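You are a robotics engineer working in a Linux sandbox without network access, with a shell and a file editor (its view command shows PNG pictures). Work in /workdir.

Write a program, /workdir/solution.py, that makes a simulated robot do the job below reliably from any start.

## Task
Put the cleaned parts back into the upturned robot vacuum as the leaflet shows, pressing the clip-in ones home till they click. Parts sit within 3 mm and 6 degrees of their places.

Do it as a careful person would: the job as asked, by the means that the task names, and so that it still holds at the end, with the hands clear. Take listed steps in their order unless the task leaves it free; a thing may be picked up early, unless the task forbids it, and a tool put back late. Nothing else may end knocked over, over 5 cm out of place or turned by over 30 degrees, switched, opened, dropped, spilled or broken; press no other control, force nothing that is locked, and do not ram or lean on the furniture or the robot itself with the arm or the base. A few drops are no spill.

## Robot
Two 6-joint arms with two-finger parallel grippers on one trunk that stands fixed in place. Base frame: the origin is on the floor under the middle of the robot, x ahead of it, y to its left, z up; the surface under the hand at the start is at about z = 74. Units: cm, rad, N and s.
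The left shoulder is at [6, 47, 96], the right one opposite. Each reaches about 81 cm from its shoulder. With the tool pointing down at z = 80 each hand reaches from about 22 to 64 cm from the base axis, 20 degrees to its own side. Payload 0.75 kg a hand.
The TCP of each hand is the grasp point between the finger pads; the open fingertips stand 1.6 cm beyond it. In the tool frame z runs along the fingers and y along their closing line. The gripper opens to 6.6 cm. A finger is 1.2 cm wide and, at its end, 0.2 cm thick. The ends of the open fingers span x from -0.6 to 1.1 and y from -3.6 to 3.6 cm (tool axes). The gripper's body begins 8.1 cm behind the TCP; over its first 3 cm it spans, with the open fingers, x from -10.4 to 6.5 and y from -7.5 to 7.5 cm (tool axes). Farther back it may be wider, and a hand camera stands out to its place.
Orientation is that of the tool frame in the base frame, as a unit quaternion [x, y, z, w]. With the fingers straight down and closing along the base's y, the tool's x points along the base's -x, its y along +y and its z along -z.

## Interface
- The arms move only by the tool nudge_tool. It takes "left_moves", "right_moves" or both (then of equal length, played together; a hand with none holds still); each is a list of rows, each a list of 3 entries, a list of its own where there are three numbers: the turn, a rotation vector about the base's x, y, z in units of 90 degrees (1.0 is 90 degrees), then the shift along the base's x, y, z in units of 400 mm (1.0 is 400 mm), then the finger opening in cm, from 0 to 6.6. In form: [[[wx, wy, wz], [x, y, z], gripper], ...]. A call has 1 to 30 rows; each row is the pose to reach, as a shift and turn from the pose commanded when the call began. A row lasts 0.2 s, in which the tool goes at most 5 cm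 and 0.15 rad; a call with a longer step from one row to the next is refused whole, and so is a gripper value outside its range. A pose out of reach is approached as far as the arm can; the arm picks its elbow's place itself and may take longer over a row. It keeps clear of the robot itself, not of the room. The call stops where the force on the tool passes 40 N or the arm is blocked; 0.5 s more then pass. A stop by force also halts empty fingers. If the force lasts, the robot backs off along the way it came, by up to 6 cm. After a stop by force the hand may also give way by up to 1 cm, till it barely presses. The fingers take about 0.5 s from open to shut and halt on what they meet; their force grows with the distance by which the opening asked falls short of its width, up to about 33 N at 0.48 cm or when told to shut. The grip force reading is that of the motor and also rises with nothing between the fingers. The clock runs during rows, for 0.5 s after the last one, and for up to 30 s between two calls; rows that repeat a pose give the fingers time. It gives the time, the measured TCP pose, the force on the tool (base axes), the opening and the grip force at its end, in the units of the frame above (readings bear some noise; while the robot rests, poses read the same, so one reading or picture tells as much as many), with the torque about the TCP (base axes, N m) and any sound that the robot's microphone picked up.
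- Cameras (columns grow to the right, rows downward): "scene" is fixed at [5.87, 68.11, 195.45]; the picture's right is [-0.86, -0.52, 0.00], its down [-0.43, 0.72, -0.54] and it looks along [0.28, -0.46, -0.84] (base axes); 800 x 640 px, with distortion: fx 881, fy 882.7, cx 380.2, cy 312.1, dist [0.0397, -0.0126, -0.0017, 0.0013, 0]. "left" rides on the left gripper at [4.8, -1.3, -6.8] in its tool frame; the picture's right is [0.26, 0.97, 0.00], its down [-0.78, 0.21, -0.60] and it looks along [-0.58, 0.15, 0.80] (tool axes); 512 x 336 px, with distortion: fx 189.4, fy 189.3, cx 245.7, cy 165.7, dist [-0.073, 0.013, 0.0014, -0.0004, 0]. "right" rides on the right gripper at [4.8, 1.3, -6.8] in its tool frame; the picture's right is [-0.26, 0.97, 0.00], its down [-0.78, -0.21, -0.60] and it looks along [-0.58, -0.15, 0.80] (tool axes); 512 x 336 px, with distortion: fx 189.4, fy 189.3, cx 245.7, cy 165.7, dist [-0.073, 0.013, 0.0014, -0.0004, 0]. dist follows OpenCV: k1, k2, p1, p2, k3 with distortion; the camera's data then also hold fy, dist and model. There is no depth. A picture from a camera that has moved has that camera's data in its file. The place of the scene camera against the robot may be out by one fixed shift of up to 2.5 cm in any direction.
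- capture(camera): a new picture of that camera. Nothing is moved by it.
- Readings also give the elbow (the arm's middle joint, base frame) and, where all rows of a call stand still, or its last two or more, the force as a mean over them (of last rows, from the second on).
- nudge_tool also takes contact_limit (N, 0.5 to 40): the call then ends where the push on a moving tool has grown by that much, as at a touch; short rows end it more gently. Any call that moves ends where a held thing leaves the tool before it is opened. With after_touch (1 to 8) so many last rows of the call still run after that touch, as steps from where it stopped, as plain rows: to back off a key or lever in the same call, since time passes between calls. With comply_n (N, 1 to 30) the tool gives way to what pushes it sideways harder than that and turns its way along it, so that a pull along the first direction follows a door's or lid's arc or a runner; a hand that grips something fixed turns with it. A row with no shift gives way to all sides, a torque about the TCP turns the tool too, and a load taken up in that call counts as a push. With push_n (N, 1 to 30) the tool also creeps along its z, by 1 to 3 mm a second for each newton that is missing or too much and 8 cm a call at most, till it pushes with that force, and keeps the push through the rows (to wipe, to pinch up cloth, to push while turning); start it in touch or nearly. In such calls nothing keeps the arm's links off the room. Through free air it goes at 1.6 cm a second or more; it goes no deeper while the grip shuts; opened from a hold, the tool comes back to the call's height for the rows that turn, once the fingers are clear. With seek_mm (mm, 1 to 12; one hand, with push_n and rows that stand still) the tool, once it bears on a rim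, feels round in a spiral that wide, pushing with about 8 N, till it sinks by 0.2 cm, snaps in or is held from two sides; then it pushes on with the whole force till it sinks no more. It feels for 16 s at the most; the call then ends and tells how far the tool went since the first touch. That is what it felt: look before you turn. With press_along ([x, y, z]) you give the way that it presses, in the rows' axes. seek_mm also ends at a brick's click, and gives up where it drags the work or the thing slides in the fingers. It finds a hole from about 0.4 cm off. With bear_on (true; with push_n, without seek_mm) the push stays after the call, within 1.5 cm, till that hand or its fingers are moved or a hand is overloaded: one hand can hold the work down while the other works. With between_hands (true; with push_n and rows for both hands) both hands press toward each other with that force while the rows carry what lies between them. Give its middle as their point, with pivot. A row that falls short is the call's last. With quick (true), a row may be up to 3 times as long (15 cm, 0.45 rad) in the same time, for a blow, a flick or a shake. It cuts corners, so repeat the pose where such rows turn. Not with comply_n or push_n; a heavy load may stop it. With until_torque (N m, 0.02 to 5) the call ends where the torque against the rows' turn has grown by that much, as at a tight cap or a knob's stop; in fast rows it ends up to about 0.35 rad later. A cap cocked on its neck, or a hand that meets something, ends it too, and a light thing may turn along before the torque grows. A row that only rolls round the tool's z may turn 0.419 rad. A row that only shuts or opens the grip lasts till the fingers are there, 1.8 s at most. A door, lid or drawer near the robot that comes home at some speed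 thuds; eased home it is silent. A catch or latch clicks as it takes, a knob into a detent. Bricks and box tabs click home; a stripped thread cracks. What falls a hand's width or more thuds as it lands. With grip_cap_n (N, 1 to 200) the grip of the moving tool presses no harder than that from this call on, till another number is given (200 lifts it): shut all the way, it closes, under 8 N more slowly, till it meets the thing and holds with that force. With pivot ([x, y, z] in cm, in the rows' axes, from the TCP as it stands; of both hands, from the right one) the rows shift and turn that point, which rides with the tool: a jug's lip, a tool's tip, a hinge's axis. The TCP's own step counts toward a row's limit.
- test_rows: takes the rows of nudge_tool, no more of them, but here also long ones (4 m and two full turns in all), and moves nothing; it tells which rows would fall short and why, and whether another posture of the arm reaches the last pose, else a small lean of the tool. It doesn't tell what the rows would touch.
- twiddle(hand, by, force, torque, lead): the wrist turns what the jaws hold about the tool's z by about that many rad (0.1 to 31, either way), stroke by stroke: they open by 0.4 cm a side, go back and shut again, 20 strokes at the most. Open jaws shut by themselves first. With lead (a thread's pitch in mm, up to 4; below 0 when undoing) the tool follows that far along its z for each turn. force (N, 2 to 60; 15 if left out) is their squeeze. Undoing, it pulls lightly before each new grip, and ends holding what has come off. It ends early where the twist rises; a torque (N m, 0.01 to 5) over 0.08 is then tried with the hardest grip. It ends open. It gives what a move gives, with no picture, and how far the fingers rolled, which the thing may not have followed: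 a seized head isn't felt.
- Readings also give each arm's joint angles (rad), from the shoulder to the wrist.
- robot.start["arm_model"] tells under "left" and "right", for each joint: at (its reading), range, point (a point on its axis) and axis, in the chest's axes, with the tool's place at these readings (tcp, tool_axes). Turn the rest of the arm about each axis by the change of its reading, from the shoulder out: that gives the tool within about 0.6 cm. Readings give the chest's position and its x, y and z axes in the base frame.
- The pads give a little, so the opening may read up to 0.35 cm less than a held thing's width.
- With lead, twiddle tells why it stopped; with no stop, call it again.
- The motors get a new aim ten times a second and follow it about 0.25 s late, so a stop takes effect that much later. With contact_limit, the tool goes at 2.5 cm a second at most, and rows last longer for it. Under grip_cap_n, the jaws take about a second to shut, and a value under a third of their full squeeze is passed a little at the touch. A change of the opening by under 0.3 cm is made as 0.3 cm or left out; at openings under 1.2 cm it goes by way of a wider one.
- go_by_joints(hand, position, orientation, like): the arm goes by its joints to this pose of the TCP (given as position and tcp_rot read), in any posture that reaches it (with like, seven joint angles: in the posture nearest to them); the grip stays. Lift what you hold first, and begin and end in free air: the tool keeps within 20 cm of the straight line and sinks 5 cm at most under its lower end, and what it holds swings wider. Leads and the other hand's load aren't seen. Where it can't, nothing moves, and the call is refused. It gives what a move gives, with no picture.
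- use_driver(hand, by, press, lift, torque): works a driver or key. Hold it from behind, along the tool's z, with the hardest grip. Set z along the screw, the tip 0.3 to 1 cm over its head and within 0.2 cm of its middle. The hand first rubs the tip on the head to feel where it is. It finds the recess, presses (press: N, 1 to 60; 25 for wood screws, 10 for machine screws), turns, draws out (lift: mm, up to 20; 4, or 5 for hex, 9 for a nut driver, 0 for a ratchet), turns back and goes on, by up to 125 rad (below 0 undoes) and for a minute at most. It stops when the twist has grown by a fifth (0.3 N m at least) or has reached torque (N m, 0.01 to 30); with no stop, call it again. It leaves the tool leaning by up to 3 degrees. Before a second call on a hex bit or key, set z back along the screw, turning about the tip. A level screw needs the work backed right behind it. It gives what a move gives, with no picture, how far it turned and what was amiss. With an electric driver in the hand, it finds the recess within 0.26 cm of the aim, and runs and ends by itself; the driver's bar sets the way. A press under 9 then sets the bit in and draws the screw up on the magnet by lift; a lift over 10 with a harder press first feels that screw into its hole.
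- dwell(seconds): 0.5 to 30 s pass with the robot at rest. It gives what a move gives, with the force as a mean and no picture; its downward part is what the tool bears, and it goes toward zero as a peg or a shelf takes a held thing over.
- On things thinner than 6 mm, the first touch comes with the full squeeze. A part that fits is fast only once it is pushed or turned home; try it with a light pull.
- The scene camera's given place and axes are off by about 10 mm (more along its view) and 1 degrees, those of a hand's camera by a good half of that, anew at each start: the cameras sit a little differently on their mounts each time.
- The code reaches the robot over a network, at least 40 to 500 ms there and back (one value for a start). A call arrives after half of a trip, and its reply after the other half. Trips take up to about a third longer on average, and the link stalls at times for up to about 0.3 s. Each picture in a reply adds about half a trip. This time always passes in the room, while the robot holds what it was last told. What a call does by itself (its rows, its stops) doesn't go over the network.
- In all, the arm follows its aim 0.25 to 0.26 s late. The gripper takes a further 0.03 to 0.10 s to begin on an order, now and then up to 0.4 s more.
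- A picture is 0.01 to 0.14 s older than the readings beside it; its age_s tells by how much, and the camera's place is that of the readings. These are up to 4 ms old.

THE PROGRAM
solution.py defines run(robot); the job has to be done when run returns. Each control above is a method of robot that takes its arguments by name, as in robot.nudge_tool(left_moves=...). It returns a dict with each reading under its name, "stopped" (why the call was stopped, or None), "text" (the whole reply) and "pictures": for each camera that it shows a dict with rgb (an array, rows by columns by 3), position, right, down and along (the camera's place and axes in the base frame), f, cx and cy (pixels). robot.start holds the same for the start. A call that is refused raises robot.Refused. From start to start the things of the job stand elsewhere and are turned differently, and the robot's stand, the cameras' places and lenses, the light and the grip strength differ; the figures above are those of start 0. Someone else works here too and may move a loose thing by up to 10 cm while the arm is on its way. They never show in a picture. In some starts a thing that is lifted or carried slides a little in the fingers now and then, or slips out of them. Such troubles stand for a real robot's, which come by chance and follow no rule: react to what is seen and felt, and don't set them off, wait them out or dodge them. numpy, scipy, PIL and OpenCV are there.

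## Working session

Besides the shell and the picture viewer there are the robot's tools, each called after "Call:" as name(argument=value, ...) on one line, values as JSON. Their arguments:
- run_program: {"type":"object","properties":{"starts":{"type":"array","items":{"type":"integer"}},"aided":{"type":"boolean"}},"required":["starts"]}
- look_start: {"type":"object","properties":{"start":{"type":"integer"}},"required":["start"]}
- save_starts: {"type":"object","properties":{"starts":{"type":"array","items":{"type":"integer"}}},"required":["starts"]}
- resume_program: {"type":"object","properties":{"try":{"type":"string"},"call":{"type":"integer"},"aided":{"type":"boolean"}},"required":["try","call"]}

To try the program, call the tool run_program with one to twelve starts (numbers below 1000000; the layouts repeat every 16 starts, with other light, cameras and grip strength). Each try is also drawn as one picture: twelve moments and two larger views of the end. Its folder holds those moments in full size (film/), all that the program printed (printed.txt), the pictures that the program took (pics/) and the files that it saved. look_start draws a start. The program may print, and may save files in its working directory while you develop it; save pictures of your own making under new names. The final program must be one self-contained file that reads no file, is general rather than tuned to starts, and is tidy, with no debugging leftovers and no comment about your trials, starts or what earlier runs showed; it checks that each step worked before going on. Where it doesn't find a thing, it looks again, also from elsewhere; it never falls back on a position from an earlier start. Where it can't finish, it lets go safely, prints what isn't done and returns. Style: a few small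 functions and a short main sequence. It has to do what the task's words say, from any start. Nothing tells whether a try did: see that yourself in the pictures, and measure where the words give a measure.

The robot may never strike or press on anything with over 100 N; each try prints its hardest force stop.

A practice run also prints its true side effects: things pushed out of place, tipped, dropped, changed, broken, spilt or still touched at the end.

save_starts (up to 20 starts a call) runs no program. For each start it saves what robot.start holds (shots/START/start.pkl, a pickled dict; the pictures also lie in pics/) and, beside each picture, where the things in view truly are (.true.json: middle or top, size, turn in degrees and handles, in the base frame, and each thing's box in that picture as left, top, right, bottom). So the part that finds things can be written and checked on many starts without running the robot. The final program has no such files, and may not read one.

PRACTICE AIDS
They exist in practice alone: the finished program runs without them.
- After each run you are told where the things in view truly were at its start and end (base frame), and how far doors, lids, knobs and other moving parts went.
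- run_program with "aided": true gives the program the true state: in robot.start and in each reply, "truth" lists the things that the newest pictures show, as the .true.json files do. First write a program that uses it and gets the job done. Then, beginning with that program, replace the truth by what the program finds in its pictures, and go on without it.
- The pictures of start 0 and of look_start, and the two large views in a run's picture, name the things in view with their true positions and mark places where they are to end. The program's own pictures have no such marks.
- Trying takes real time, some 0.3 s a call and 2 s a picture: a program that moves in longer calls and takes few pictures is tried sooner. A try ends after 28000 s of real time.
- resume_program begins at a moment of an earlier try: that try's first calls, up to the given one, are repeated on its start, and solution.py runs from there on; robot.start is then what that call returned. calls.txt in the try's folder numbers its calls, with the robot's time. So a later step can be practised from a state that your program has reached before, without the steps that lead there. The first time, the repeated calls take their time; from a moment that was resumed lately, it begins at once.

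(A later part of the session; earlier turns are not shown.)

Call:
run_program(starts=[1,10,12,5,7,2], aided=true)

```text
start 1: the program ran to its end; ended at 2682 s after 1691 calls; force stops 0; side effects: none; picture: runs/025_start1/film.png
truly, at the start (base frame, cm): robot vacuum middle [46.2, -8.4, 77.9], turned -89.0 degrees; battery pack middle [41.3, 14.5, 75.0], turned -124.0 degrees; brush roller middle [28.1, -36.5, 75.4], turned 105.0 degrees; brush roller middle [34.8, -33.7, 75.4], turned -86.0 degrees; foam filter middle [35.3, -52.6, 74.6], turned 18.0 degrees; pleated filter middle [47.0, -52.6, 74.7], turned -41.0 degrees; battery cover middle [32.7, 38.8, 74.5], turned 10.0 degrees; drive wheel unit middle [42.0, 25.1, 75.6], turned -141.0 degrees; drive wheel unit middle [47.6, 38.8, 75.6], turned -31.0 degrees; swivel caster middle [32.8, 27.9, 75.7], turned -37.0 degrees; side brush middle [56.2, 17.3, 74.8], turned 81.0 degrees; side brush middle [56.1, 36.4, 74.8], turned 50.0 degrees; roller guard middle [43.9, -35.9, 75.2], turned -101.0 degrees; dust cassette middle [62.6, -32.1, 76.0], turned -157.0 degrees; cassette lid middle [57.5, -51.2, 74.5], turned 109.0 degrees; leaflet middle [74.0, 22.0, 87.3], turned -90.0 degrees
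truly, at the end (base frame, cm): robot vacuum middle [46.2, -8.5, 77.9], turned -89.0 degrees; brush roller middle [45.0, -8.6, 80.2], turned -89.0 degrees; brush roller middle [48.4, -8.5, 80.2], turned -89.0 degrees; battery cover middle [39.2, -8.6, 80.9], turned 91.0 degrees; drive wheel unit middle [46.5, 2.8, 80.7], turned -89.0 degrees; drive wheel unit middle [46.8, -19.8, 80.7], turned -89.0 degrees; swivel caster middle [33.8, -8.7, 81.3], turned -90.0 degrees; side brush middle [36.7, -17.7, 81.9], turned -90.0 degrees; side brush middle [36.5, 0.3, 81.9], turned 91.0 degrees; roller guard middle [46.7, -8.5, 81.5], turned 91.0 degrees; dust cassette middle [55.5, -8.4, 79.4], turned -90.0 degrees; cassette lid middle [55.5, -8.4, 81.3], turned -90.0 degrees
MODE {'drop': np.False_}
[289] DONE battery pack
[474] DONE battery cover
[534] DONE green roller
[584] DONE red roller
[643] DONE roller guard
[706] DONE dust cassette
[756] DONE foam filter
[891] DONE pleated filter
[1054] DONE cassette lid
[1257] DONE swivel caster
[1362] DONE wheel unit
[1485] DONE wheel unit
[1628] DONE side brush
[1689] DONE side brush

start 10: the program ran to its end; ended at 2482 s after 1636 calls; force stops 0; side effects: none; picture: runs/025_start10/film.png
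truly, at the start (base frame, cm): robot vacuum middle [40.3, -12.0, 77.9], turned -85.0 degrees; battery pack middle [26.7, 11.1, 75.0], turned -82.0 degrees; brush roller middle [24.2, -50.6, 75.4], turned 70.0 degrees; brush roller middle [31.2, -47.0, 75.4], turned -90.0 degrees; foam filter middle [25.7, -65.9, 74.6], turned 160.0 degrees; pleated filter middle [38.3, -60.2, 74.7], turned -85.0 degrees; battery cover middle [34.8, 21.0, 74.5], turned 162.0 degrees; drive wheel unit middle [49.5, 12.3, 75.6], turned -160.0 degrees; drive wheel unit middle [28.3, 32.4, 75.6], turned -50.0 degrees; swivel caster middle [41.7, 8.8, 75.7], turned -85.0 degrees; side brush middle [21.6, 11.7, 74.8], turned -90.0 degrees; side brush middle [47.3, 37.7, 74.8], turned -38.0 degrees; roller guard middle [41.6, -43.2, 75.2], turned -114.0 degrees; dust cassette middle [61.9, -44.0, 76.0], turned 39.0 degrees; cassette lid middle [53.0, -60.9, 74.5], turned -164.0 degrees; leaflet middle [69.0, 17.0, 87.3], turned -90.0 degrees
truly, at the end (base frame, cm): robot vacuum middle [41.0, -11.8, 77.9], turned -85.0 degrees; brush roller middle [39.9, -11.9, 80.2], turned -85.0 degrees; brush roller middle [43.1, -11.6, 80.2], turned -85.0 degrees; battery cover middle [34.0, -12.4, 80.9], turned 95.0 degrees; drive wheel unit middle [40.4, -0.4, 80.8], turned -85.0 degrees; drive wheel unit middle [42.5, -23.0, 80.7], turned 95.0 degrees; swivel caster middle [28.6, -12.9, 81.3], turned 95.0 degrees; side brush middle [32.2, -21.6, 81.9], turned -85.0 degrees; side brush middle [30.6, -3.7, 81.9], turned 95.0 degrees; roller guard middle [41.5, -11.8, 81.5], turned 95.0 degrees; dust cassette middle [50.2, -11.0, 79.4], turned -85.0 degrees; cassette lid middle [50.2, -11.0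, 81.3], turned -85.0 degrees
MODE {'drop': np.False_}
[267] DONE battery pack
[376] the battery cover does not click in, and may be upside down
[475] DONE battery cover
[534] DONE green roller
[601] DONE red roller
[664] DONE roller guard
[732] DONE dust cassette
[781] DONE foam filter
[910] DONE pleated filter
[1087] DONE cassette lid
[1279] DONE swivel caster
[1382] DONE wheel unit
[1487] DONE wheel unit
[1490] upset no route to upset it
[1565] DONE side brush
[1634] DONE side brush

start 12: the program ran to its end; ended at 3330 s after 2320 calls; force stops 0; side effects: none; picture: runs/025_start12/film.png
truly, at the start (base frame, cm): robot vacuum middle [48.5, -10.4, 77.9], turned -90.0 degrees; battery pack middle [35.8, 9.8, 75.0], turned 11.0 degrees; brush roller middle [32.7, -40.5, 75.4], turned -87.0 degrees; brush roller middle [39.3, -43.3, 75.4], turned -91.0 degrees; foam filter middle [45.5, -56.7, 74.6], turned -83.0 degrees; pleated filter middle [42.3, -66.7, 74.7], turned 74.0 degrees; battery cover middle [36.1, 23.2, 74.5], turned -163.0 degrees; drive wheel unit middle [47.2, 35.1, 75.6], turned 112.0 degrees; drive wheel unit middle [51.3, 11.3, 75.6], turned -48.0 degrees; swivel caster middle [54.3, 24.9, 75.7], turned 4.0 degrees; side brush middle [62.9, 15.0, 74.8], turned -170.0 degrees; side brush middle [61.3, 22.9, 74.8], turned 125.0 degrees; roller guard middle [49.2, -40.1, 75.2], turned -72.0 degrees; dust cassette middle [60.3, -35.6, 76.0], turned -85.0 degrees; cassette lid middle [71.9, -58.5, 74.5], turned 62.0 degrees
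truly, at the end (base frame, cm): robot vacuum middle [48.5, -10.4, 77.9], turned -90.0 degrees; brush roller middle [47.4, -10.5, 80.2], turned -90.0 degrees; brush roller middle [50.6, -10.5, 80.2], turned -90.0 degrees; battery cover middle [41.5, -10.4, 80.9], turned 90.0 degrees; drive wheel unit middle [49.0, -21.8, 80.8], turned 90.0 degrees; drive wheel unit middle [49.0, 0.9, 80.7], turned 90.0 degrees; swivel caster middle [36.1, -10.4, 81.3], turned 90.0 degrees; side brush middle [34.7, 17.9, 74.8], turned -121.0 degrees; side brush middle [38.9, -1.4, 81.9], turned 91.0 degrees; roller guard middle [49.0, -10.4, 81.5], turned -90.0 degrees; dust cassette middle [57.8, -10.4, 79.4], turned -90.0 degrees; cassette lid middle [57.8, -10.4, 81.3], turned 90.0 degrees
MODE {'drop': np.False_}
[219] DONE battery pack
[364] DONE battery cover
[429] DONE green roller
[481] DONE red roller
[544] DONE roller guard
[631] DONE dust cassette
[706] DONE foam filter
[837] DONE pleated filter
[840] upset no route to upset it
[917] DONE cassette lid
[1101] DONE swivel caster
[1127] a part is no longer in the fingers
[1186] DONE wheel unit
[1337] DONE wheel unit
[2252] FAILED the side brush could not be brought to its place
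[2318] DONE side brush

start 5: the program ran to its end; ended at 5201 s after 3172 calls; force stops 0; side effects: none; picture: runs/025_start5/film.png
truly, at the start (base frame, cm): robot vacuum middle [47.3, -1.1, 77.9], turned -85.0 degrees; battery pack middle [46.4, 26.2, 75.0], turned -170.0 degrees; brush roller middle [35.1, -30.5, 75.4], turned -88.0 degrees; brush roller middle [41.4, -30.4, 75.4], turned -97.0 degrees; foam filter middle [34.0, -49.7, 74.6], turned 77.0 degrees; pleated filter middle [41.9, -46.5, 74.7], turned 122.0 degrees; battery cover middle [35.8, 31.9, 74.5], turned 6.0 degrees; drive wheel unit middle [56.2, 36.0, 75.6], turned 5.0 degrees; drive wheel unit middle [30.9, 44.0, 75.6], turned 146.0 degrees; swivel caster middle [52.6, 20.2, 75.7], turned -162.0 degrees; side brush middle [59.4, 24.3, 74.8], turned 93.0 degrees; side brush middle [54.9, 46.0, 74.8], turned -175.0 degrees; roller guard middle [51.7, -30.7, 75.2], turned -93.0 degrees; dust cassette middle [67.3, -26.3, 76.0], turned -56.0 degrees; cassette lid middle [63.3, -43.6, 74.5], turned 83.0 degrees
truly, at the end (base frame, cm): robot vacuum middle [47.1, -0.6, 77.9], turned -82.0 degrees; brush roller middle [46.0, -0.8, 81.5], turned -82.0 degrees; brush roller middle [49.3, -0.2, 80.2], turned -82.0 degrees; foam filter middle [41.4, -20.0, 74.6], turned 116.0 degrees; pleated filter middle [46.3, -23.8, 74.7], turned 116.0 degrees; battery cover middle [40.2, -1.5, 80.9], turned 97.0 degrees; drive wheel unit middle [46.0, 10.7, 80.8], turned 98.0 degrees; drive wheel unit middle [49.1, -11.7, 80.8], turned -82.0 degrees; swivel caster middle [36.5, 17.8, 75.5], turned -127.0 degrees; side brush middle [36.3, 7.0, 81.9], turned -82.0 degrees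; side brush middle [38.8, -10.8, 81.9], turned -82.0 degrees; roller guard middle [63.0, -19.7, 75.2], turned -61.0 degrees; dust cassette middle [74.6, 2.5, 76.0], turned -174.0 degrees; cassette lid middle [55.3, -25.8, 74.5], turned 84.0 degrees
MODE {'drop': np.True_}
[114] a part is no longer in the fingers
[161] DONE battery pack
[183] a part is no longer in the fingers
[203] DONE battery cover
[230] a part is no longer in the fingers
[289] DONE green roller
[318] a part is no longer in the fingers
[336] the red roller lies askew
[369] the red roller lies askew
[402] the red roller lies askew
[436] the red roller lies askew
[468] the red roller lies askew
[503] the red roller lies askew
[546] the red roller lies askew
[546] FAILED the red roller could not be brought to its place
[936] FAILED the roller guard could not be brought to its place
[969] a part is no longer in the fingers
[971] no fingertip reaches the place to press
[975] no fingertip reaches the place to press
[977] no fingertip reaches the place to press
[979] no fingertip reaches the place to press
[981] no fingertip reaches the place to press
[983] no fingertip reaches the place to press
[985] no fingertip reaches the place to press
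[985] FAILED the dust cassette could not be brought to its place
[1423] FAILED the foam filter could not be brought to its place
[1840] FAILED the pleated filter could not be brought to its place
[2286] FAILED the cassette lid could not be brought to its place
[2311] a part is no longer in the fingers
[2401] the swivel caster was not found
[2415] the swivel caster is not in its bay
[2467] the swivel caster was not found
[2480] the swivel caster is not in its bay
[2543] the swivel caster was not found
[2556] the swivel caster is not in its bay
[2561] no fingertip reaches the place to press
[2561] FAILED the swivel caster could not be brought to its place
[2666] a part is no longer in the fingers
[2732] the wheel unit was not found
[2747] the wheel unit is not in its bay
[2828] DONE wheel unit
[2970] DONE wheel unit
[2993] a part is no longer in the fingers
[3070] DONE side brush
[3114] the side brush has turned on its stub
[3170] DONE side brush

start 7: the program ran to its end; ended at 2708 s after 1851 calls; force stops 0; side effects: none; picture: runs/025_start7/film.png
truly, at the start (base frame, cm): robot vacuum middle [45.1, -7.0, 77.9], turned -90.0 degrees; battery pack middle [52.4, 26.0, 75.0], turned 15.0 degrees; brush roller middle [28.9, -37.0, 75.4], turned 90.0 degrees; brush roller middle [34.5, -33.5, 75.4], turned -95.0 degrees; foam filter middle [44.7, -53.7, 74.6], turned 50.0 degrees; pleated filter middle [55.2, -54.0, 74.7], turned 168.0 degrees; battery cover middle [42.0, 40.6, 74.5], turned 10.0 degrees; drive wheel unit middle [40.5, 13.2, 76.7], turned -64.0 degrees; drive wheel unit middle [42.5, 22.2, 75.6], turned -1.0 degrees; swivel caster middle [34.6, 29.9, 75.7], turned -131.0 degrees; side brush middle [55.1, 18.3, 74.8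], turned -22.0 degrees; side brush middle [52.7, 37.3, 74.8], turned 51.0 degrees; roller guard middle [46.2, -39.0, 75.2], turned -98.0 degrees; dust cassette middle [69.7, -24.8, 76.0], turned -68.0 degrees; cassette lid middle [68.5, -47.2, 74.5], turned -62.0 degrees; leaflet middle [73.3, 18.8, 87.3], turned -94.0 degrees
truly, at the end (base frame, cm): robot vacuum middle [46.4, -7.2, 77.9], turned -84.0 degrees; brush roller middle [45.3, -7.4, 80.2], turned -83.0 degrees; brush roller middle [48.5, -7.0, 80.2], turned -84.0 degrees; battery cover middle [39.5, -7.9, 80.9], turned 96.0 degrees; drive wheel unit middle [45.6, 4.2, 80.8], turned 96.0 degrees; drive wheel unit middle [48.2, -18.4, 80.8], turned -84.0 degrees; side brush middle [61.6, 3.9, 75.1], turned 115.0 degrees; side brush middle [37.9, -17.2, 81.9], turned 96.0 degrees; roller guard middle [46.9, -7.1, 81.5], turned 96.0 degrees; dust cassette middle [64.2, -48.5, 76.0], turned 117.0 degrees; cassette lid middle [64.2, -48.5, 77.9], turned -62.0 degrees
MODE {'drop': np.True_}
[127] a part is no longer in the fingers
[232] DONE battery pack
[259] a part is no longer in the fingers
[393] DONE battery cover
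[417] a part is no longer in the fingers
[430] DONE green roller
[457] a part is no longer in the fingers
[470] DONE red roller
[493] a part is no longer in the fingers
[551] DONE roller guard
[583] a part is no longer in the fingers
[602] DONE dust cassette
[624] a part is no longer in the fingers
[725] the foam filter lies askew
[783] the foam filter lies askew
[824] the foam filter lies askew
[865] the foam filter lies askew
[948] the foam filter lies askew
[1026] the foam filter lies in its place, but was not felt to go home
[1026] DONE foam filter
[1051] a part is no longer in the fingers
[1070] the pleated filter lies askew
[1100] DONE pleated filter
[1122] a part is no longer in the fingers
[1161] the cassette lid has tipped in the fingers
[1227] the cassette lid was not found
[1239] the cassette lid is not in its bay
[1295] the cassette lid was not found
[1309] the cassette lid is not in its bay
[1370] the cassette lid was not found
[1394] the cassette lid is not in its bay
[1394] FAILED the cassette lid could not be brought to its place
[1422] a part is no longer in the fingers
[1485] DONE swivel caster
[1556] a part is no longer in the fingers
[1631] DONE wheel unit
[1702] DONE wheel unit
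[1727] a part is no longer in the fingers
[1790] DONE side brush
[1833] no fingertip reaches the place to press
[1837] no fingertip reaches the place to press
[1839] no fingertip reaches the place to press
[1841] no fingertip reaches the place to press
[1843] no fingertip reaches the place to press
[1845] no fingertip reaches the place to press
[1847] no fingertip reaches the place to press
[1849] no fingertip reaches the place to press
[1849] FAILED the side brush could not be brought to its place

start 2: the program ran to its end; ended at 2811 s after 1898 calls; force stops 0; side effects: none; picture: runs/025_start2/film.png
truly, at the start (base frame, cm): robot vacuum middle [45.1, 3.0, 77.9], turned -90.0 degrees; battery pack middle [31.4, 45.4, 75.0], turned 106.0 degrees; brush roller middle [33.7, -30.8, 75.4], turned 111.0 degrees; brush roller middle [26.7, -4.6, 75.4], turned -90.0 degrees; foam filter middle [31.6, -44.2, 74.6], turned -115.0 degrees; pleated filter middle [35.8, -18.8, 74.7], turned -26.0 degrees; battery cover middle [46.1, 48.0, 74.5], turned 136.0 degrees; drive wheel unit middle [38.1, 22.9, 75.6], turned -94.0 degrees; drive wheel unit middle [38.1, 33.8, 75.6], turned 28.0 degrees; swivel caster middle [29.2, 26.2, 75.7], turned -122.0 degrees; side brush middle [58.2, 37.6, 74.8], turned 87.0 degrees; side brush middle [56.3, 26.7, 74.8], turned -149.0 degrees; roller guard middle [45.0, -22.7, 75.2], turned -91.0 degrees; dust cassette middle [63.1, -20.5, 76.0], turned 26.0 degrees; cassette lid middle [60.9, -37.3, 74.5], turned 143.0 degrees
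truly, at the end (base frame, cm): robot vacuum middle [43.8, -0.1, 77.9], turned -98.0 degrees; brush roller middle [42.7, 0.1, 80.2], turned -98.0 degrees; brush roller middle [46.0, -0.3, 80.2], turned -98.0 degrees; battery cover middle [36.9, 0.9, 80.9], turned 82.0 degrees; drive wheel unit middle [42.7, -11.4, 80.8], turned 82.0 degrees; drive wheel unit middle [45.9, 11.0, 80.7], turned 82.0 degrees; swivel caster middle [31.5, 1.6, 81.3], turned -100.0 degrees; side brush middle [35.6, 10.2, 81.9], turned -98.0 degrees; side brush middle [33.0, -7.7, 81.9], turned 83.0 degrees; roller guard middle [44.3, -0.2, 81.5], turned -98.0 degrees; dust cassette middle [53.0, -1.4, 79.4], turned -98.0 degrees; cassette lid middle [53.0, -1.4, 81.3], turned -98.0 degrees
MODE {'drop': np.True_}
[119] a part is no longer in the fingers
[220] DONE battery pack
[251] a part is no longer in the fingers
[301] DONE battery cover
[333] a part is no longer in the fingers
[349] the green roller is not in its bay
[405] the green roller lies askew
[512] DONE green roller
[540] a part is no longer in the fingers
[596] DONE red roller
[623] a part is no longer in the fingers
[675] the roller guard was not found
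[710] the roller guard lies askew
[776] DONE roller guard
[868] a part is no longer in the fingers
[954] DONE dust cassette
[975] a part is no longer in the fingers
[1032] DONE foam filter
[1095] a part is no longer in the fingers
[1109] DONE pleated filter
[1130] a part is no longer in the fingers
[1199] DONE cassette lid
[1226] a part is no longer in the fingers
[1249] the swivel caster lies askew
[1303] the swivel caster was not found
[1329] the swivel caster lies askew
[1383] the swivel caster was not found
[1409] the swivel caster lies askew
[1529] DONE swivel caster
[1634] a part is no longer in the fingers
[1649] DONE wheel unit
[1752] DONE wheel unit
[1777] a part is no longer in the fingers
[1838] DONE side brush
[1896] DONE side brush
```

```bash
cd /workdir/runs; for f in */trace.txt; do awk -v f=$f '/DROP/{d=substr($1,2,length($1)-2)+0} /choose_route n0|UPSET/{c=$0} /pick n/{p=$1} /no longer/{n=substr($1,2,length($1)-2)+0; if(n-d>8){print f,$1,"pick",p,substr(c,1,110); getline; print "     ",substr($0,1,130)}}' $f; done; grep -c "no longer" 02[12]_*/printed.txt
```

```text
016_start3/trace.txt [121] pick  [98] choose_route n0 battery pack right w3.8 tilt -15/-15 turn 180 from [30. 9.] to [ 34. -13.]
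      [125] approach n3 [-0.16 0.37 1.71] rot [ 0.6 -0.5 0.1]
016_start3/trace.txt [152] pick  [134] choose_route n0 battery cover left w5.0 tilt 30/30 turn 0 from [40. 38.] to [ 34. -13.]
      [154] choose_route n0 battery cover left w5.0 tilt -25/-25 turn 0 from [43. 31.] to [ 34. -13.]
016_start3/trace.txt [247] pick  [224] choose_route n0 green roller right w2.6 tilt -15/-15 turn 0 from [ 30. -42.] to [ 43. -13.]
      [251] approach n3 [-0.22 0.35 1.56] rot [-0. -0.3 -0.5]
016_start3/trace.txt [383] pick  [344] choose_route n0 red roller right w2.6 tilt -11/-10 turn 0 from [ 23. -37.] to [ 40. -13.]
      [387] approach n3 [0.03 0.34 1.56] rot [ 0.7 -0.8 -0. ]
016_start3/trace.txt [465] pick  [446] choose_route n0 roller guard right w0.8 tilt 0/0 turn 0 from [ 43. -44.] to [ 42. -13.]
      [467] choose_route n0 roller guard right w0.8 tilt 0/0 turn 0 from [ 43. -43.] to [ 42. -13.]
016_start3/trace.txt [544] pick  [524] choose_route n0 dust cassette right w0.2 tilt -5/-5 turn 0 from [ 58. -44.] to [ 51. -13.]
      [546] choose_route n0 dust cassette right w0.2 tilt 5/5 turn 0 from [ 56. -28.] to [ 51. -13.]
016_start3/trace.txt [633] pick  [612] choose_route n0 foam filter right w4.6 tilt 15/15 turn 180 from [ 33. -49.] to [ 51. -16.]
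      [635] choose_route n0 foam filter right w5.2 tilt 0/0 turn 180 from [ 45. -34.] to [ 51. -16.]
016_start3/trace.txt [701] pick  [683] choose_route n0 pleated filter right w5.2 tilt 10/10 turn 0 from [ 27. -61.] to [ 50. -16.]
      [703] choose_route n0 pleated filter right w4.6 tilt 15/15 turn 180 from [ 32. -60.] to [ 50. -16.]
016_start3/trace.txt [782] pick  [761] choose_route n0 cassette lid right w5.6 tilt -1/0 turn 0 from [ 47. -60.] to [ 50. -13.]
      [797] approach n13 [0.1 0.02 0.17] rot [ 0.3 -0.7 0. ]
016_start3/trace.txt [947] pick  [923] choose_route n0 swivel caster right w3.1 tilt 15/15 turn 180 from [22. 7.] to [ 29. -13.]
      [951] choose_route n0 swivel caster right w3.1 tilt 0/0 turn 180 from [22. 7.] to [ 29. -13.]
016_start3/trace.txt [1038] pick  [1015] choose_route n0 wheel unit left w5.3 tilt 5/5 turn None from [28. 24.] to [49. 34.]
      [1040] choose_route n0 wheel unit left w5.0 tilt -40/50 turn None from [38. 27.] to [35. -5.]
016_start3/trace.txt [1277] pick  [1250] choose_route n0 wheel unit left w5.3 tilt 1/0 turn None from [42. 11.] to [41. 22.]
      [1279] choose_route n0 wheel unit left w5.0 tilt -40/50 turn None from [41. 22.] to [34. -5.]
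016_start3/trace.txt [1600] pick  [1555] choose_route n0 wheel unit left w5.0 tilt -40/50 turn None from [41. 23.] to [34. -5.]
      [1603] choose_route n0 side brush left w2.2 tilt -16/-15 turn None from [52. 9.] to [28. 8.]
016_start3/trace.txt [1726] pick  [1707] choose_route n0 side brush left w2.2 tilt -1/0 turn 180 from [54. 27.] to [28. -4.]
      [1729] locate n3 side brush at [-14.44 0.11 -0.07] [0.9 -1.2 -4.6] TRUE deck xy [-14.5 0.1] foot 0.0 yaw 176 tilt 0
016_start6/trace.txt [527] pick  [507] choose_route n0 red roller right w2.6 tilt -5/-5 turn 0 from [ 24. -24.] to [38. 3.]
      [530] take_stock n0 missing ['side brush']
016_start7/trace.txt [128] pick  [97] choose_route n0 battery pack left w3.8 tilt 21/20 turn 0 from [52. 27.] to [38. -7.]
      [136] approach n4 [-0.28 0.07 1.04] rot [-0.6 0.8 -0.3]
016_start7/trace.txt [220] pick  [199] choose_route n0 battery cover left w5.0 tilt 20/20 turn 180 from [41. 41.] to [38. -6.]
      [230] approach n6 [ 0.02 -0.07 0.05] rot [-0.2 0. -0.2]
016_start7/trace.txt [319] pick  [294] choose_route n0 green roller right w2.6 tilt -5/-5 turn 0 from [ 35. -33.] to [47. -6.]
      [321] locate n2 green roller at [2.44 2.83 0.18] [-3.4 -0.8 161.2] TRUE deck xy [2.5 2.9] foot 0.0 yaw 161 tilt 0
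016_start7/trace.txt [411] pick  [387] choose_route n0 red roller right w2.6 tilt -10/-10 turn 0 from [ 29. -37.] to [44. -6.]
      [417] approach n5 [-0.08 0.06 0.65] rot [-0. 0.4 -0.4]
016_start7/trace.txt [445] pick  [425] choose_route n0 roller guard right w0.8 tilt -1/0 turn 180 from [ 47. -38.] to [46. -6.]
      [447] choose_route n0 roller guard right w0.8 tilt 0/0 turn 0 from [ 49. -31.] to [46. -6.]
016_start7/trace.txt [930] pick  [778] choose_route n0 roller guard right w0.8 tilt 24/25 turn 0 from [ 50. -31.] to [46. -7.]
      [933] choose_route n0 dust cassette right w0.2 tilt -29/-30 turn 0 from [ 70. -24.] to [54. -8.]
016_start7/trace.txt [1356] pick  [1332] choose_route n0 foam filter right w5.2 tilt -21/-20 turn 0 from [ 46. -53.] to [58. -8.]
      [1374] approach n17 [ 0.02 -0.16 -0.03] rot [-1.8 1.6 -0.3]
016_start7/trace.txt [1405] pick  [1383] choose_route n0 pleated filter right w5.2 tilt 24/25 turn 180 from [ 56. -53.] to [58. -8.]
      [1408] locate n3 pleated filter at [9.41 10.6 -0.15] [5.3 6.4 147.8] TRUE deck xy [ 7.8 11.6] foot -0.1 yaw 152 tilt 7
016_start7/trace.txt [1490] pick  [1471] choose_route n0 cassette lid right w5.6 tilt -30/-30 turn 0 from [ 69. -46.] to [57. -7.]
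      [1492] take_stock n0 missing ['cassette lid']
016_start7/trace.txt [1526] pick  [1501] choose_route n0 swivel caster left w3.1 tilt 30/30 turn 180 from [34. 30.] to [ 35. -10.]
      [1529] choose_route n0 swivel caster left w3.1 tilt 25/25 turn 0 from [45. 10.] to [ 35. -10.]
016_start7/trace.txt [1620] pick  [1594] choose_route n0 wheel unit left w5.0 tilt -35/55 turn None from [39. 23.] to [40. -1.]
      [1624] take_stock n0 missing ['side brush']
016_start7/trace.txt [1738] pick  [1714] choose_route n0 wheel unit left w1.9 tilt 20/20 turn 0 from [31. 17.] to [46. 3.]
      [1740] choose_route n0 wheel unit left w1.9 tilt 15/15 turn 180 from [36. 13.] to [46. 3.]
016_start7/trace.txt [1884] pick  [1861] choose_route n0 side brush left w2.2 tilt -11/-10 turn None from [55. 19.] to [36. 12.]
      [1886] choose_route n0 side brush right w2.2 tilt 30/30 turn 180 from [36. 12.] to [ 39. -19.]
017_start13/trace.txt [586] pick  [572] choose_route n0 cassette lid right w5.6 tilt -15/-15 turn 0 from [ 56. -59.] to [ 56. -12.]
      [588] choose_route n0 cassette lid right w5.6 tilt 20/20 turn 0 from [ 55. -59.] to [ 56. -12.]
017_start13/trace.txt [772] pick  [749] choose_route n0 wheel unit left w5.0 tilt -35/55 turn None from [41. 26.] to [40. -3.]
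      [775] choose_route n0 wheel unit left w5.0 tilt 35/-55 turn None from [39. 21.] to [40. -3.]
017_start17/trace.txt [501] pick  [481] choose_route n0 foam filter right w5.2 tilt 21/20 turn 0 from [ 35. -53.] to [ 56. -11.]
      [503] choose_route n0 foam filter right w5.2 tilt -20/-20 turn 0 from [ 56. -30.] to [ 56. -11.]
018_start107/trace.txt [678] pick  [660] choose_route n0 wheel unit left w5.3 tilt 0/0 turn None from [58. 36.] to [42. 29.]
      [681] choose_route n0 wheel unit left w5.3 tilt 0/0 turn None from [57. 36.] to [47. 42.]
020_start100/trace.txt [179] pick  [161] choose_route n0 battery cover left w5.0 tilt 30/30 turn 0 from [63. 29.] to [45. -6.]
      [182] choose_route n0 battery cover left w5.0 tilt -25/-25 turn 0 from [57. 26.] to [45. -6.]
020_start109/trace.txt [216] pick  [195] choose_route n0 battery pack right w3.8 tilt 20/20 turn 0 from [36. 8.] to [ 39. -11.]
      [221] choose_route n0 battery pack right w3.8 tilt -20/-20 turn 0 from [35. 7.] to [ 39. -11.]
023_start0/trace.txt [199] pick  [170] UPSET battery pack 2 left -2 -2
      [202] !! RESULT battery pack aside -0.05
024_start1/trace.txt [1560] pick [1558] [1536] choose_route n0 wheel unit left w5.0 tilt 45/-45 turn None from [48. 20.] to [43. 27.]
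      [1563] locate n3 wheel unit at [44.83 28.83 75.63] up -0.01 TRUE None
024_start10/trace.txt [960] pick [942] [942] choose_route n0 cassette lid right w5.6 tilt 4/-5 turn 180 from [ 50. -11.] to [ 49. -11.]
      [970] approach n8 [-0.03 0.03 0.24] rot [ 0.1 0. -0.2]
024_start12/trace.txt [1236] pick [1234] [1217] choose_route n0 swivel caster left w3.1 tilt 50/-40 turn None from [36. 21.] to [39. 20.]
      [1239] locate n3 swivel caster at [24.36 17.61 75.55] up -0.00 TRUE ([54.3, 24.9, 75.7], 0)
025_start12/trace.txt [1127] pick [1125] [1105] choose_route n0 wheel unit left w5.0 tilt -35/55 turn None from [48. 33.] to [42. -2.]
      [1130] locate n3 wheel unit at [41.38 9.41 73.99] up 1.00 TRUE None
021_start106/printed.txt:1
021_start112/printed.txt:0
021_start113/printed.txt:1
021_start115/printed.txt:0
021_start120/printed.txt:0
021_start125/printed.txt:3
022_start116/printed.txt:0
022_start118/printed.txt:0
022_start119/printed.txt:1
022_start121/printed.txt:0
022_start127/printed.txt:0
022_start130/printed.txt:0
```

```bash
cd /workdir/runs; show(){ awk -v a=$2 -v b=$3 '{n=substr($1,2,length($1)-2)+0; if(n>=a&&n<=b) print}' $1/trace.txt | grep -v "approach\|check\|lower\|deck_again\|lean" | cut -c1-170; }; show 025_start12 1337 1560; echo; show 025_start5 314 405; echo; show 025_start5 2305 2470
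```

```text
[1337] press n20 HOME clicked True
[1337] !! DONE wheel unit
[1340] locate n3 side brush at [63.05 14.98 73.82] up 1.00 TRUE ([62.9, 15.0, 74.8], 0)
[1340] UPSET side brush 1 left -50 55
[1357] pick n17 True w2.04 up None
[1379] locate n3 side brush at [28.4 15.33 75.08] up 0.00 TRUE ([29.2, 15.1, 75.1], 87)
[1379] choose_route n0 side brush left w1.6 tilt 5/50 turn None from [28. 15.] to [35. 19.]
[1396] pick n17 True w1.63 up None
[1416] locate n4 side brush at [35.25 19.22 75.1 ] up 0.00 TRUE ([34.4, 18.7, 75.1], 87)
[1416] choose_route n0 side brush left w1.6 tilt 5/50 turn None from [35. 19.] to [43. 27.]
[1433] pick n17 True w1.63 up None
[1449] locate n2 side brush at [43.06 26.77 75.1 ] up -0.00 TRUE ([42.6, 26.0, 75.1], 87)
[1449] choose_route n0 side brush left w1.6 tilt 5/50 turn None from [43. 27.] to [43. 27.]
[1466] pick n17 True w1.63 up None
[1483] locate n2 side brush at [42.93 26.82 75.1 ] up -0.00 TRUE ([42.5, 26.0, 75.1], 87)
[1483] choose_route n0 side brush left w1.6 tilt 5/50 turn None from [43. 27.] to [43. 27.]
[1500] pick n17 True w1.63 up None
[1516] locate n2 side brush at [43.11 26.69 75.1 ] up -0.00 TRUE ([42.6, 25.9, 75.1], 87)
[1516] choose_route n0 side brush left w1.6 tilt 5/50 turn None from [43. 27.] to [43. 27.]
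[1533] pick n17 True w1.63 up None
[1549] locate n2 side brush at [43.12 26.76 75.09] up -0.00 TRUE ([42.6, 26.0, 75.1], 87)
[1549] choose_route n0 side brush left w1.6 tilt 5/50 turn None from [43. 27.] to [43. 27.]

[314] pick n22 True w2.55 up None
[315] DROP red roller from [46.63 -1.34 83.51]
[318] !! a part is no longer in the fingers
[333] press n15 NOT HOME clicked False
[336] lies_in_bay n3 False [0.11 0.06 1.24] [0.3 -1.1 -0.8] TRUE deck xy [-0. -1.2] foot -1.5 yaw 0 tilt 43 vac [47.3, -1.1] -85.0
[336] !! the red roller lies askew
[336] locate n0 red roller at [46.32 -1.19 80.1 ] up 1.00 TRUE None
[336] choose_route n0 NONE red roller at [46.32 -1.19 80.1 ]
[350] rub n14 red roller TRUE deck xy [ 0.1 -1.1] foot -1.5 yaw 0 tilt 45 vac [47.7, -0.6] -85.0
[366] press n16 NOT HOME clicked False
[369] lies_in_bay n3 False [0.01 -0.61 1.54] [-27.8 0.2 -0.1] TRUE deck xy [-0.1 -1.1] foot -1.5 yaw 0 tilt 45 vac [47.8, -0.6] -85.0
[369] !! the red roller lies askew
[369] locate n0 red roller at [46.14 -0.64 80.42] up 0.88 TRUE None
[369] choose_route n0 NONE red roller at [46.14 -0.64 80.42]
[383] rub n14 red roller TRUE deck xy [ 0.1 -1.1] foot -1.5 yaw 0 tilt 43 vac [47.6, -0.5] -85.0
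[399] press n16 NOT HOME clicked False
[402] lies_in_bay n3 False [0.07 -0.74 1.62] [-31.0 0.3 0.1] TRUE deck xy [ 0.1 -1.1] foot -1.5 yaw 0 tilt 44 vac [47.6, -0.5] -85.0
[402] !! the red roller lies askew
[402] locate n0 red roller at [45.85 -0.72 80.46] up 0.86 TRUE None
[402] choose_route n0 NONE red roller at [45.85 -0.72 80.46]

[2307] pick n18 True w2.94 up None
[2308] DROP swivel caster from [42.92  4.22 87.87]
[2311] !! a part is no longer in the fingers
[2313] locate n2 swivel caster at [27.3 1.12 74. ] up 1.00 TRUE ([36.8, 9.3, 82.5], 91)
[2313] choose_route n0 swivel caster right w3.1 tilt 0/0 turn 0 from [27. 1.] to [35. -2.]
[2317] find_again n0 NOT FOUND
[2317] pick n4 False w6.60 up None
[2322] take_stock n0 missing ['swivel caster']
[2328] locate n11 swivel caster at [ 44.87 -17.26 75.56] up 0.00 TRUE ([36.8, 9.3, 82.5], 91)
[2328] choose_route n0 NONE swivel caster at [ 44.87 -17.26 75.56]
[2328] choose_route n0 swivel caster right w3.1 tilt -40/50 turn None from [ 38. -20.] to [ 32. -19.]
[2328] choose_route n0 swivel caster right w3.1 tilt 50/-40 turn None from [ 35. -21.] to [ 43. -27.]
[2328] choose_route n0 NONE swivel caster at [ 40.27 -18.94 75.56]
[2328] choose_route n0 swivel caster right w3.1 tilt -40/50 turn None from [ 38. -20.] to [ 32. -19.]
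[2328] choose_route n0 swivel caster right w3.1 tilt -40/50 turn None from [ 40. -22.] to [ 32. -19.]
[2328] choose_route n0 swivel caster right w3.1 tilt 50/-40 turn None from [ 37. -24.] to [ 43. -27.]
[2328] choose_route n0 NONE swivel caster at [ 37.87 -17.26 75.56]
[2328] choose_route n0 swivel caster right w3.1 tilt 45/-45 turn None from [ 35. -17.] to [ 51. -47.]
[2328] choose_route n0 swivel caster right w3.1 tilt -40/50 turn None from [ 41. -20.] to [ 32. -19.]
[2328] choose_route n0 swivel caster right w3.1 tilt -40/50 turn None from [ 40. -22.] to [ 32. -19.]
[2328] choose_route n0 swivel caster right w3.1 tilt 50/-40 turn None from [ 36. -20.] to [ 43. -27.]
[2328] choose_route n0 swivel caster right w3.1 tilt 50/-40 turn None from [ 33. -22.] to [ 43. -27.]
[2328] choose_route n0 swivel caster right w3.1 tilt 50/-40 turn None from [ 38. -23.] to [ 43. -27.]
[2328] choose_route n0 swivel caster right w3.1 tilt 50/-40 turn None from [ 35. -26.] to [ 43. -27.]
[2328] choose_route n0 swivel caster right w3.1 tilt -55/-55 turn None from [ 36. -17.] to [ 51. -49.]
[2328] choose_route n0 swivel caster right w3.1 tilt 45/-45 turn None from [ 32. -17.] to [ 51. -47.]
[2328] choose_route n0 swivel caster right w3.1 tilt -40/50 turn None from [ 41. -23.] to [ 32. -19.]
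[2328] choose_route n0 swivel caster right w3.1 tilt 45/-45 turn None from [ 40. -26.] to [ 51. -47.]
[2328] choose_route n0 swivel caster right w3.1 tilt 45/-45 turn None from [ 40. -25.] to [ 51. -47.]
[2328] choose_route n0 swivel caster right w3.1 tilt 50/-40 turn None from [ 38. -29.] to [ 43. -27.]
[2328] choose_route n0 swivel caster right w3.1 tilt -40/50 turn None from [ 42. -22.] to [ 32. -19.]
[2328] choose_route n0 swivel caster right w3.1 tilt -40/50 turn None from [ 41. -23.] to [ 32. -19.]
[2328] choose_route n0 swivel caster right w3.1 tilt -40/50 turn None from [ 43. -20.] to [ 32. -19.]
[2328] choose_route n0 swivel caster right w3.1 tilt -40/50 turn None from [ 43. -21.] to [ 32. -19.]
[2328] choose_route n0 swivel caster right w3.1 tilt 50/-40 turn None from [ 43. -19.] to [ 43. -27.]
[2328] choose_route n0 swivel caster right w3.1 tilt -40/50 turn None from [ 42. -20.] to [ 32. -19.]
[2328] choose_route n0 swivel caster right w3.1 tilt -40/50 turn None from [ 44. -20.] to [ 32. -19.]
[2328] choose_route n0 swivel caster right w3.1 tilt -40/50 turn None from [ 44. -21.] to [ 32. -19.]
[2328] choose_route n0 swivel caster right w3.1 tilt -40/50 turn None from [ 44. -22.] to [ 32. -19.]
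[2328] choose_route n0 swivel caster right w3.1 tilt -40/50 turn None from [ 44. -24.] to [ 32. -19.]
[2328] choose_route n0 swivel caster right w3.1 tilt -40/50 turn None from [ 45. -20.] to [ 32. -19.]
[2328] choose_route n0 swivel caster right w3.1 tilt -40/50 turn None from [ 46. -21.] to [ 32. -19.]
[2344] drag n16 swivel caster by [-9.4 -3.42 0. ] TRUE deck xy [-11.4 -8.9] foot -0.7 yaw 72 tilt 91 vac [47.2, -0.7] -82.0
[2347] locate n3 swivel caster at [ 27.56 -14.85 75.55] up -0.00 TRUE ([36.8, 9.3, 82.5], 91)
[2347] choose_route n0 swivel caster right w3.1 tilt 40/-50 turn None from [ 28. -15.] to [ 51. -47.]
[2349] find_again n0 NOT FOUND
[2349] pick n2 False w6.60 up None
[2351] take_stock n0 missing ['swivel caster']
[2357] take_stock n0 missing ['swivel caster', 'side brush']
[2360] take_stock n0 missing ['swivel caster']
[2401] take_stock n0 missing ['swivel caster']
[2401] survey n41 deck [47.33 -0.57 81.06] -81.8
[2401] !! the swivel caster was not found
[2415] !! the swivel caster is not in its bay
[2417] take_stock n0 missing ['swivel caster', 'side brush']
[2423] take_stock n0 missing ['swivel caster', 'side brush']
[2426] take_stock n0 missing ['swivel caster']
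[2467] take_stock n0 missing ['swivel caster']
[2467] survey n41 deck [47.33 -0.57 81.06] -81.8
[2467] !! the swivel caster was not found
```

```bash
cd /workdir; ls; wc -l src/*.py; cat dev/build.sh; md5sum dev/final_a.py solution.py
```

```text
dev
pics
runs
shots
solution.py
src
src_016
src_017
src_019
src_021
start0
   98 src/a_geometry.py
  284 src/b_vision.py
   89 src/c_robot_model.py
  219 src/d_deck.py
  103 src/f_calibrate.py
   98 src/g_plan.py
  218 src/h_arm.py
  326 src/i_find.py
  269 src/j_handle.py
  218 src/k_main.py
 1922 total
#!/bin/bash
# build.sh [dev tail files...]
cd /workdir; cat src/[a-z]_*.py "$@" > solution.py; python3 -c "import ast;ast.parse(open('solution.py').read())" && wc -l solution.py
e88358e4694bfc8c0a69a4fd0fcda239  dev/final_a.py
7c8170357a310d4bd69eb83ff5aa3a7c  solution.py
```

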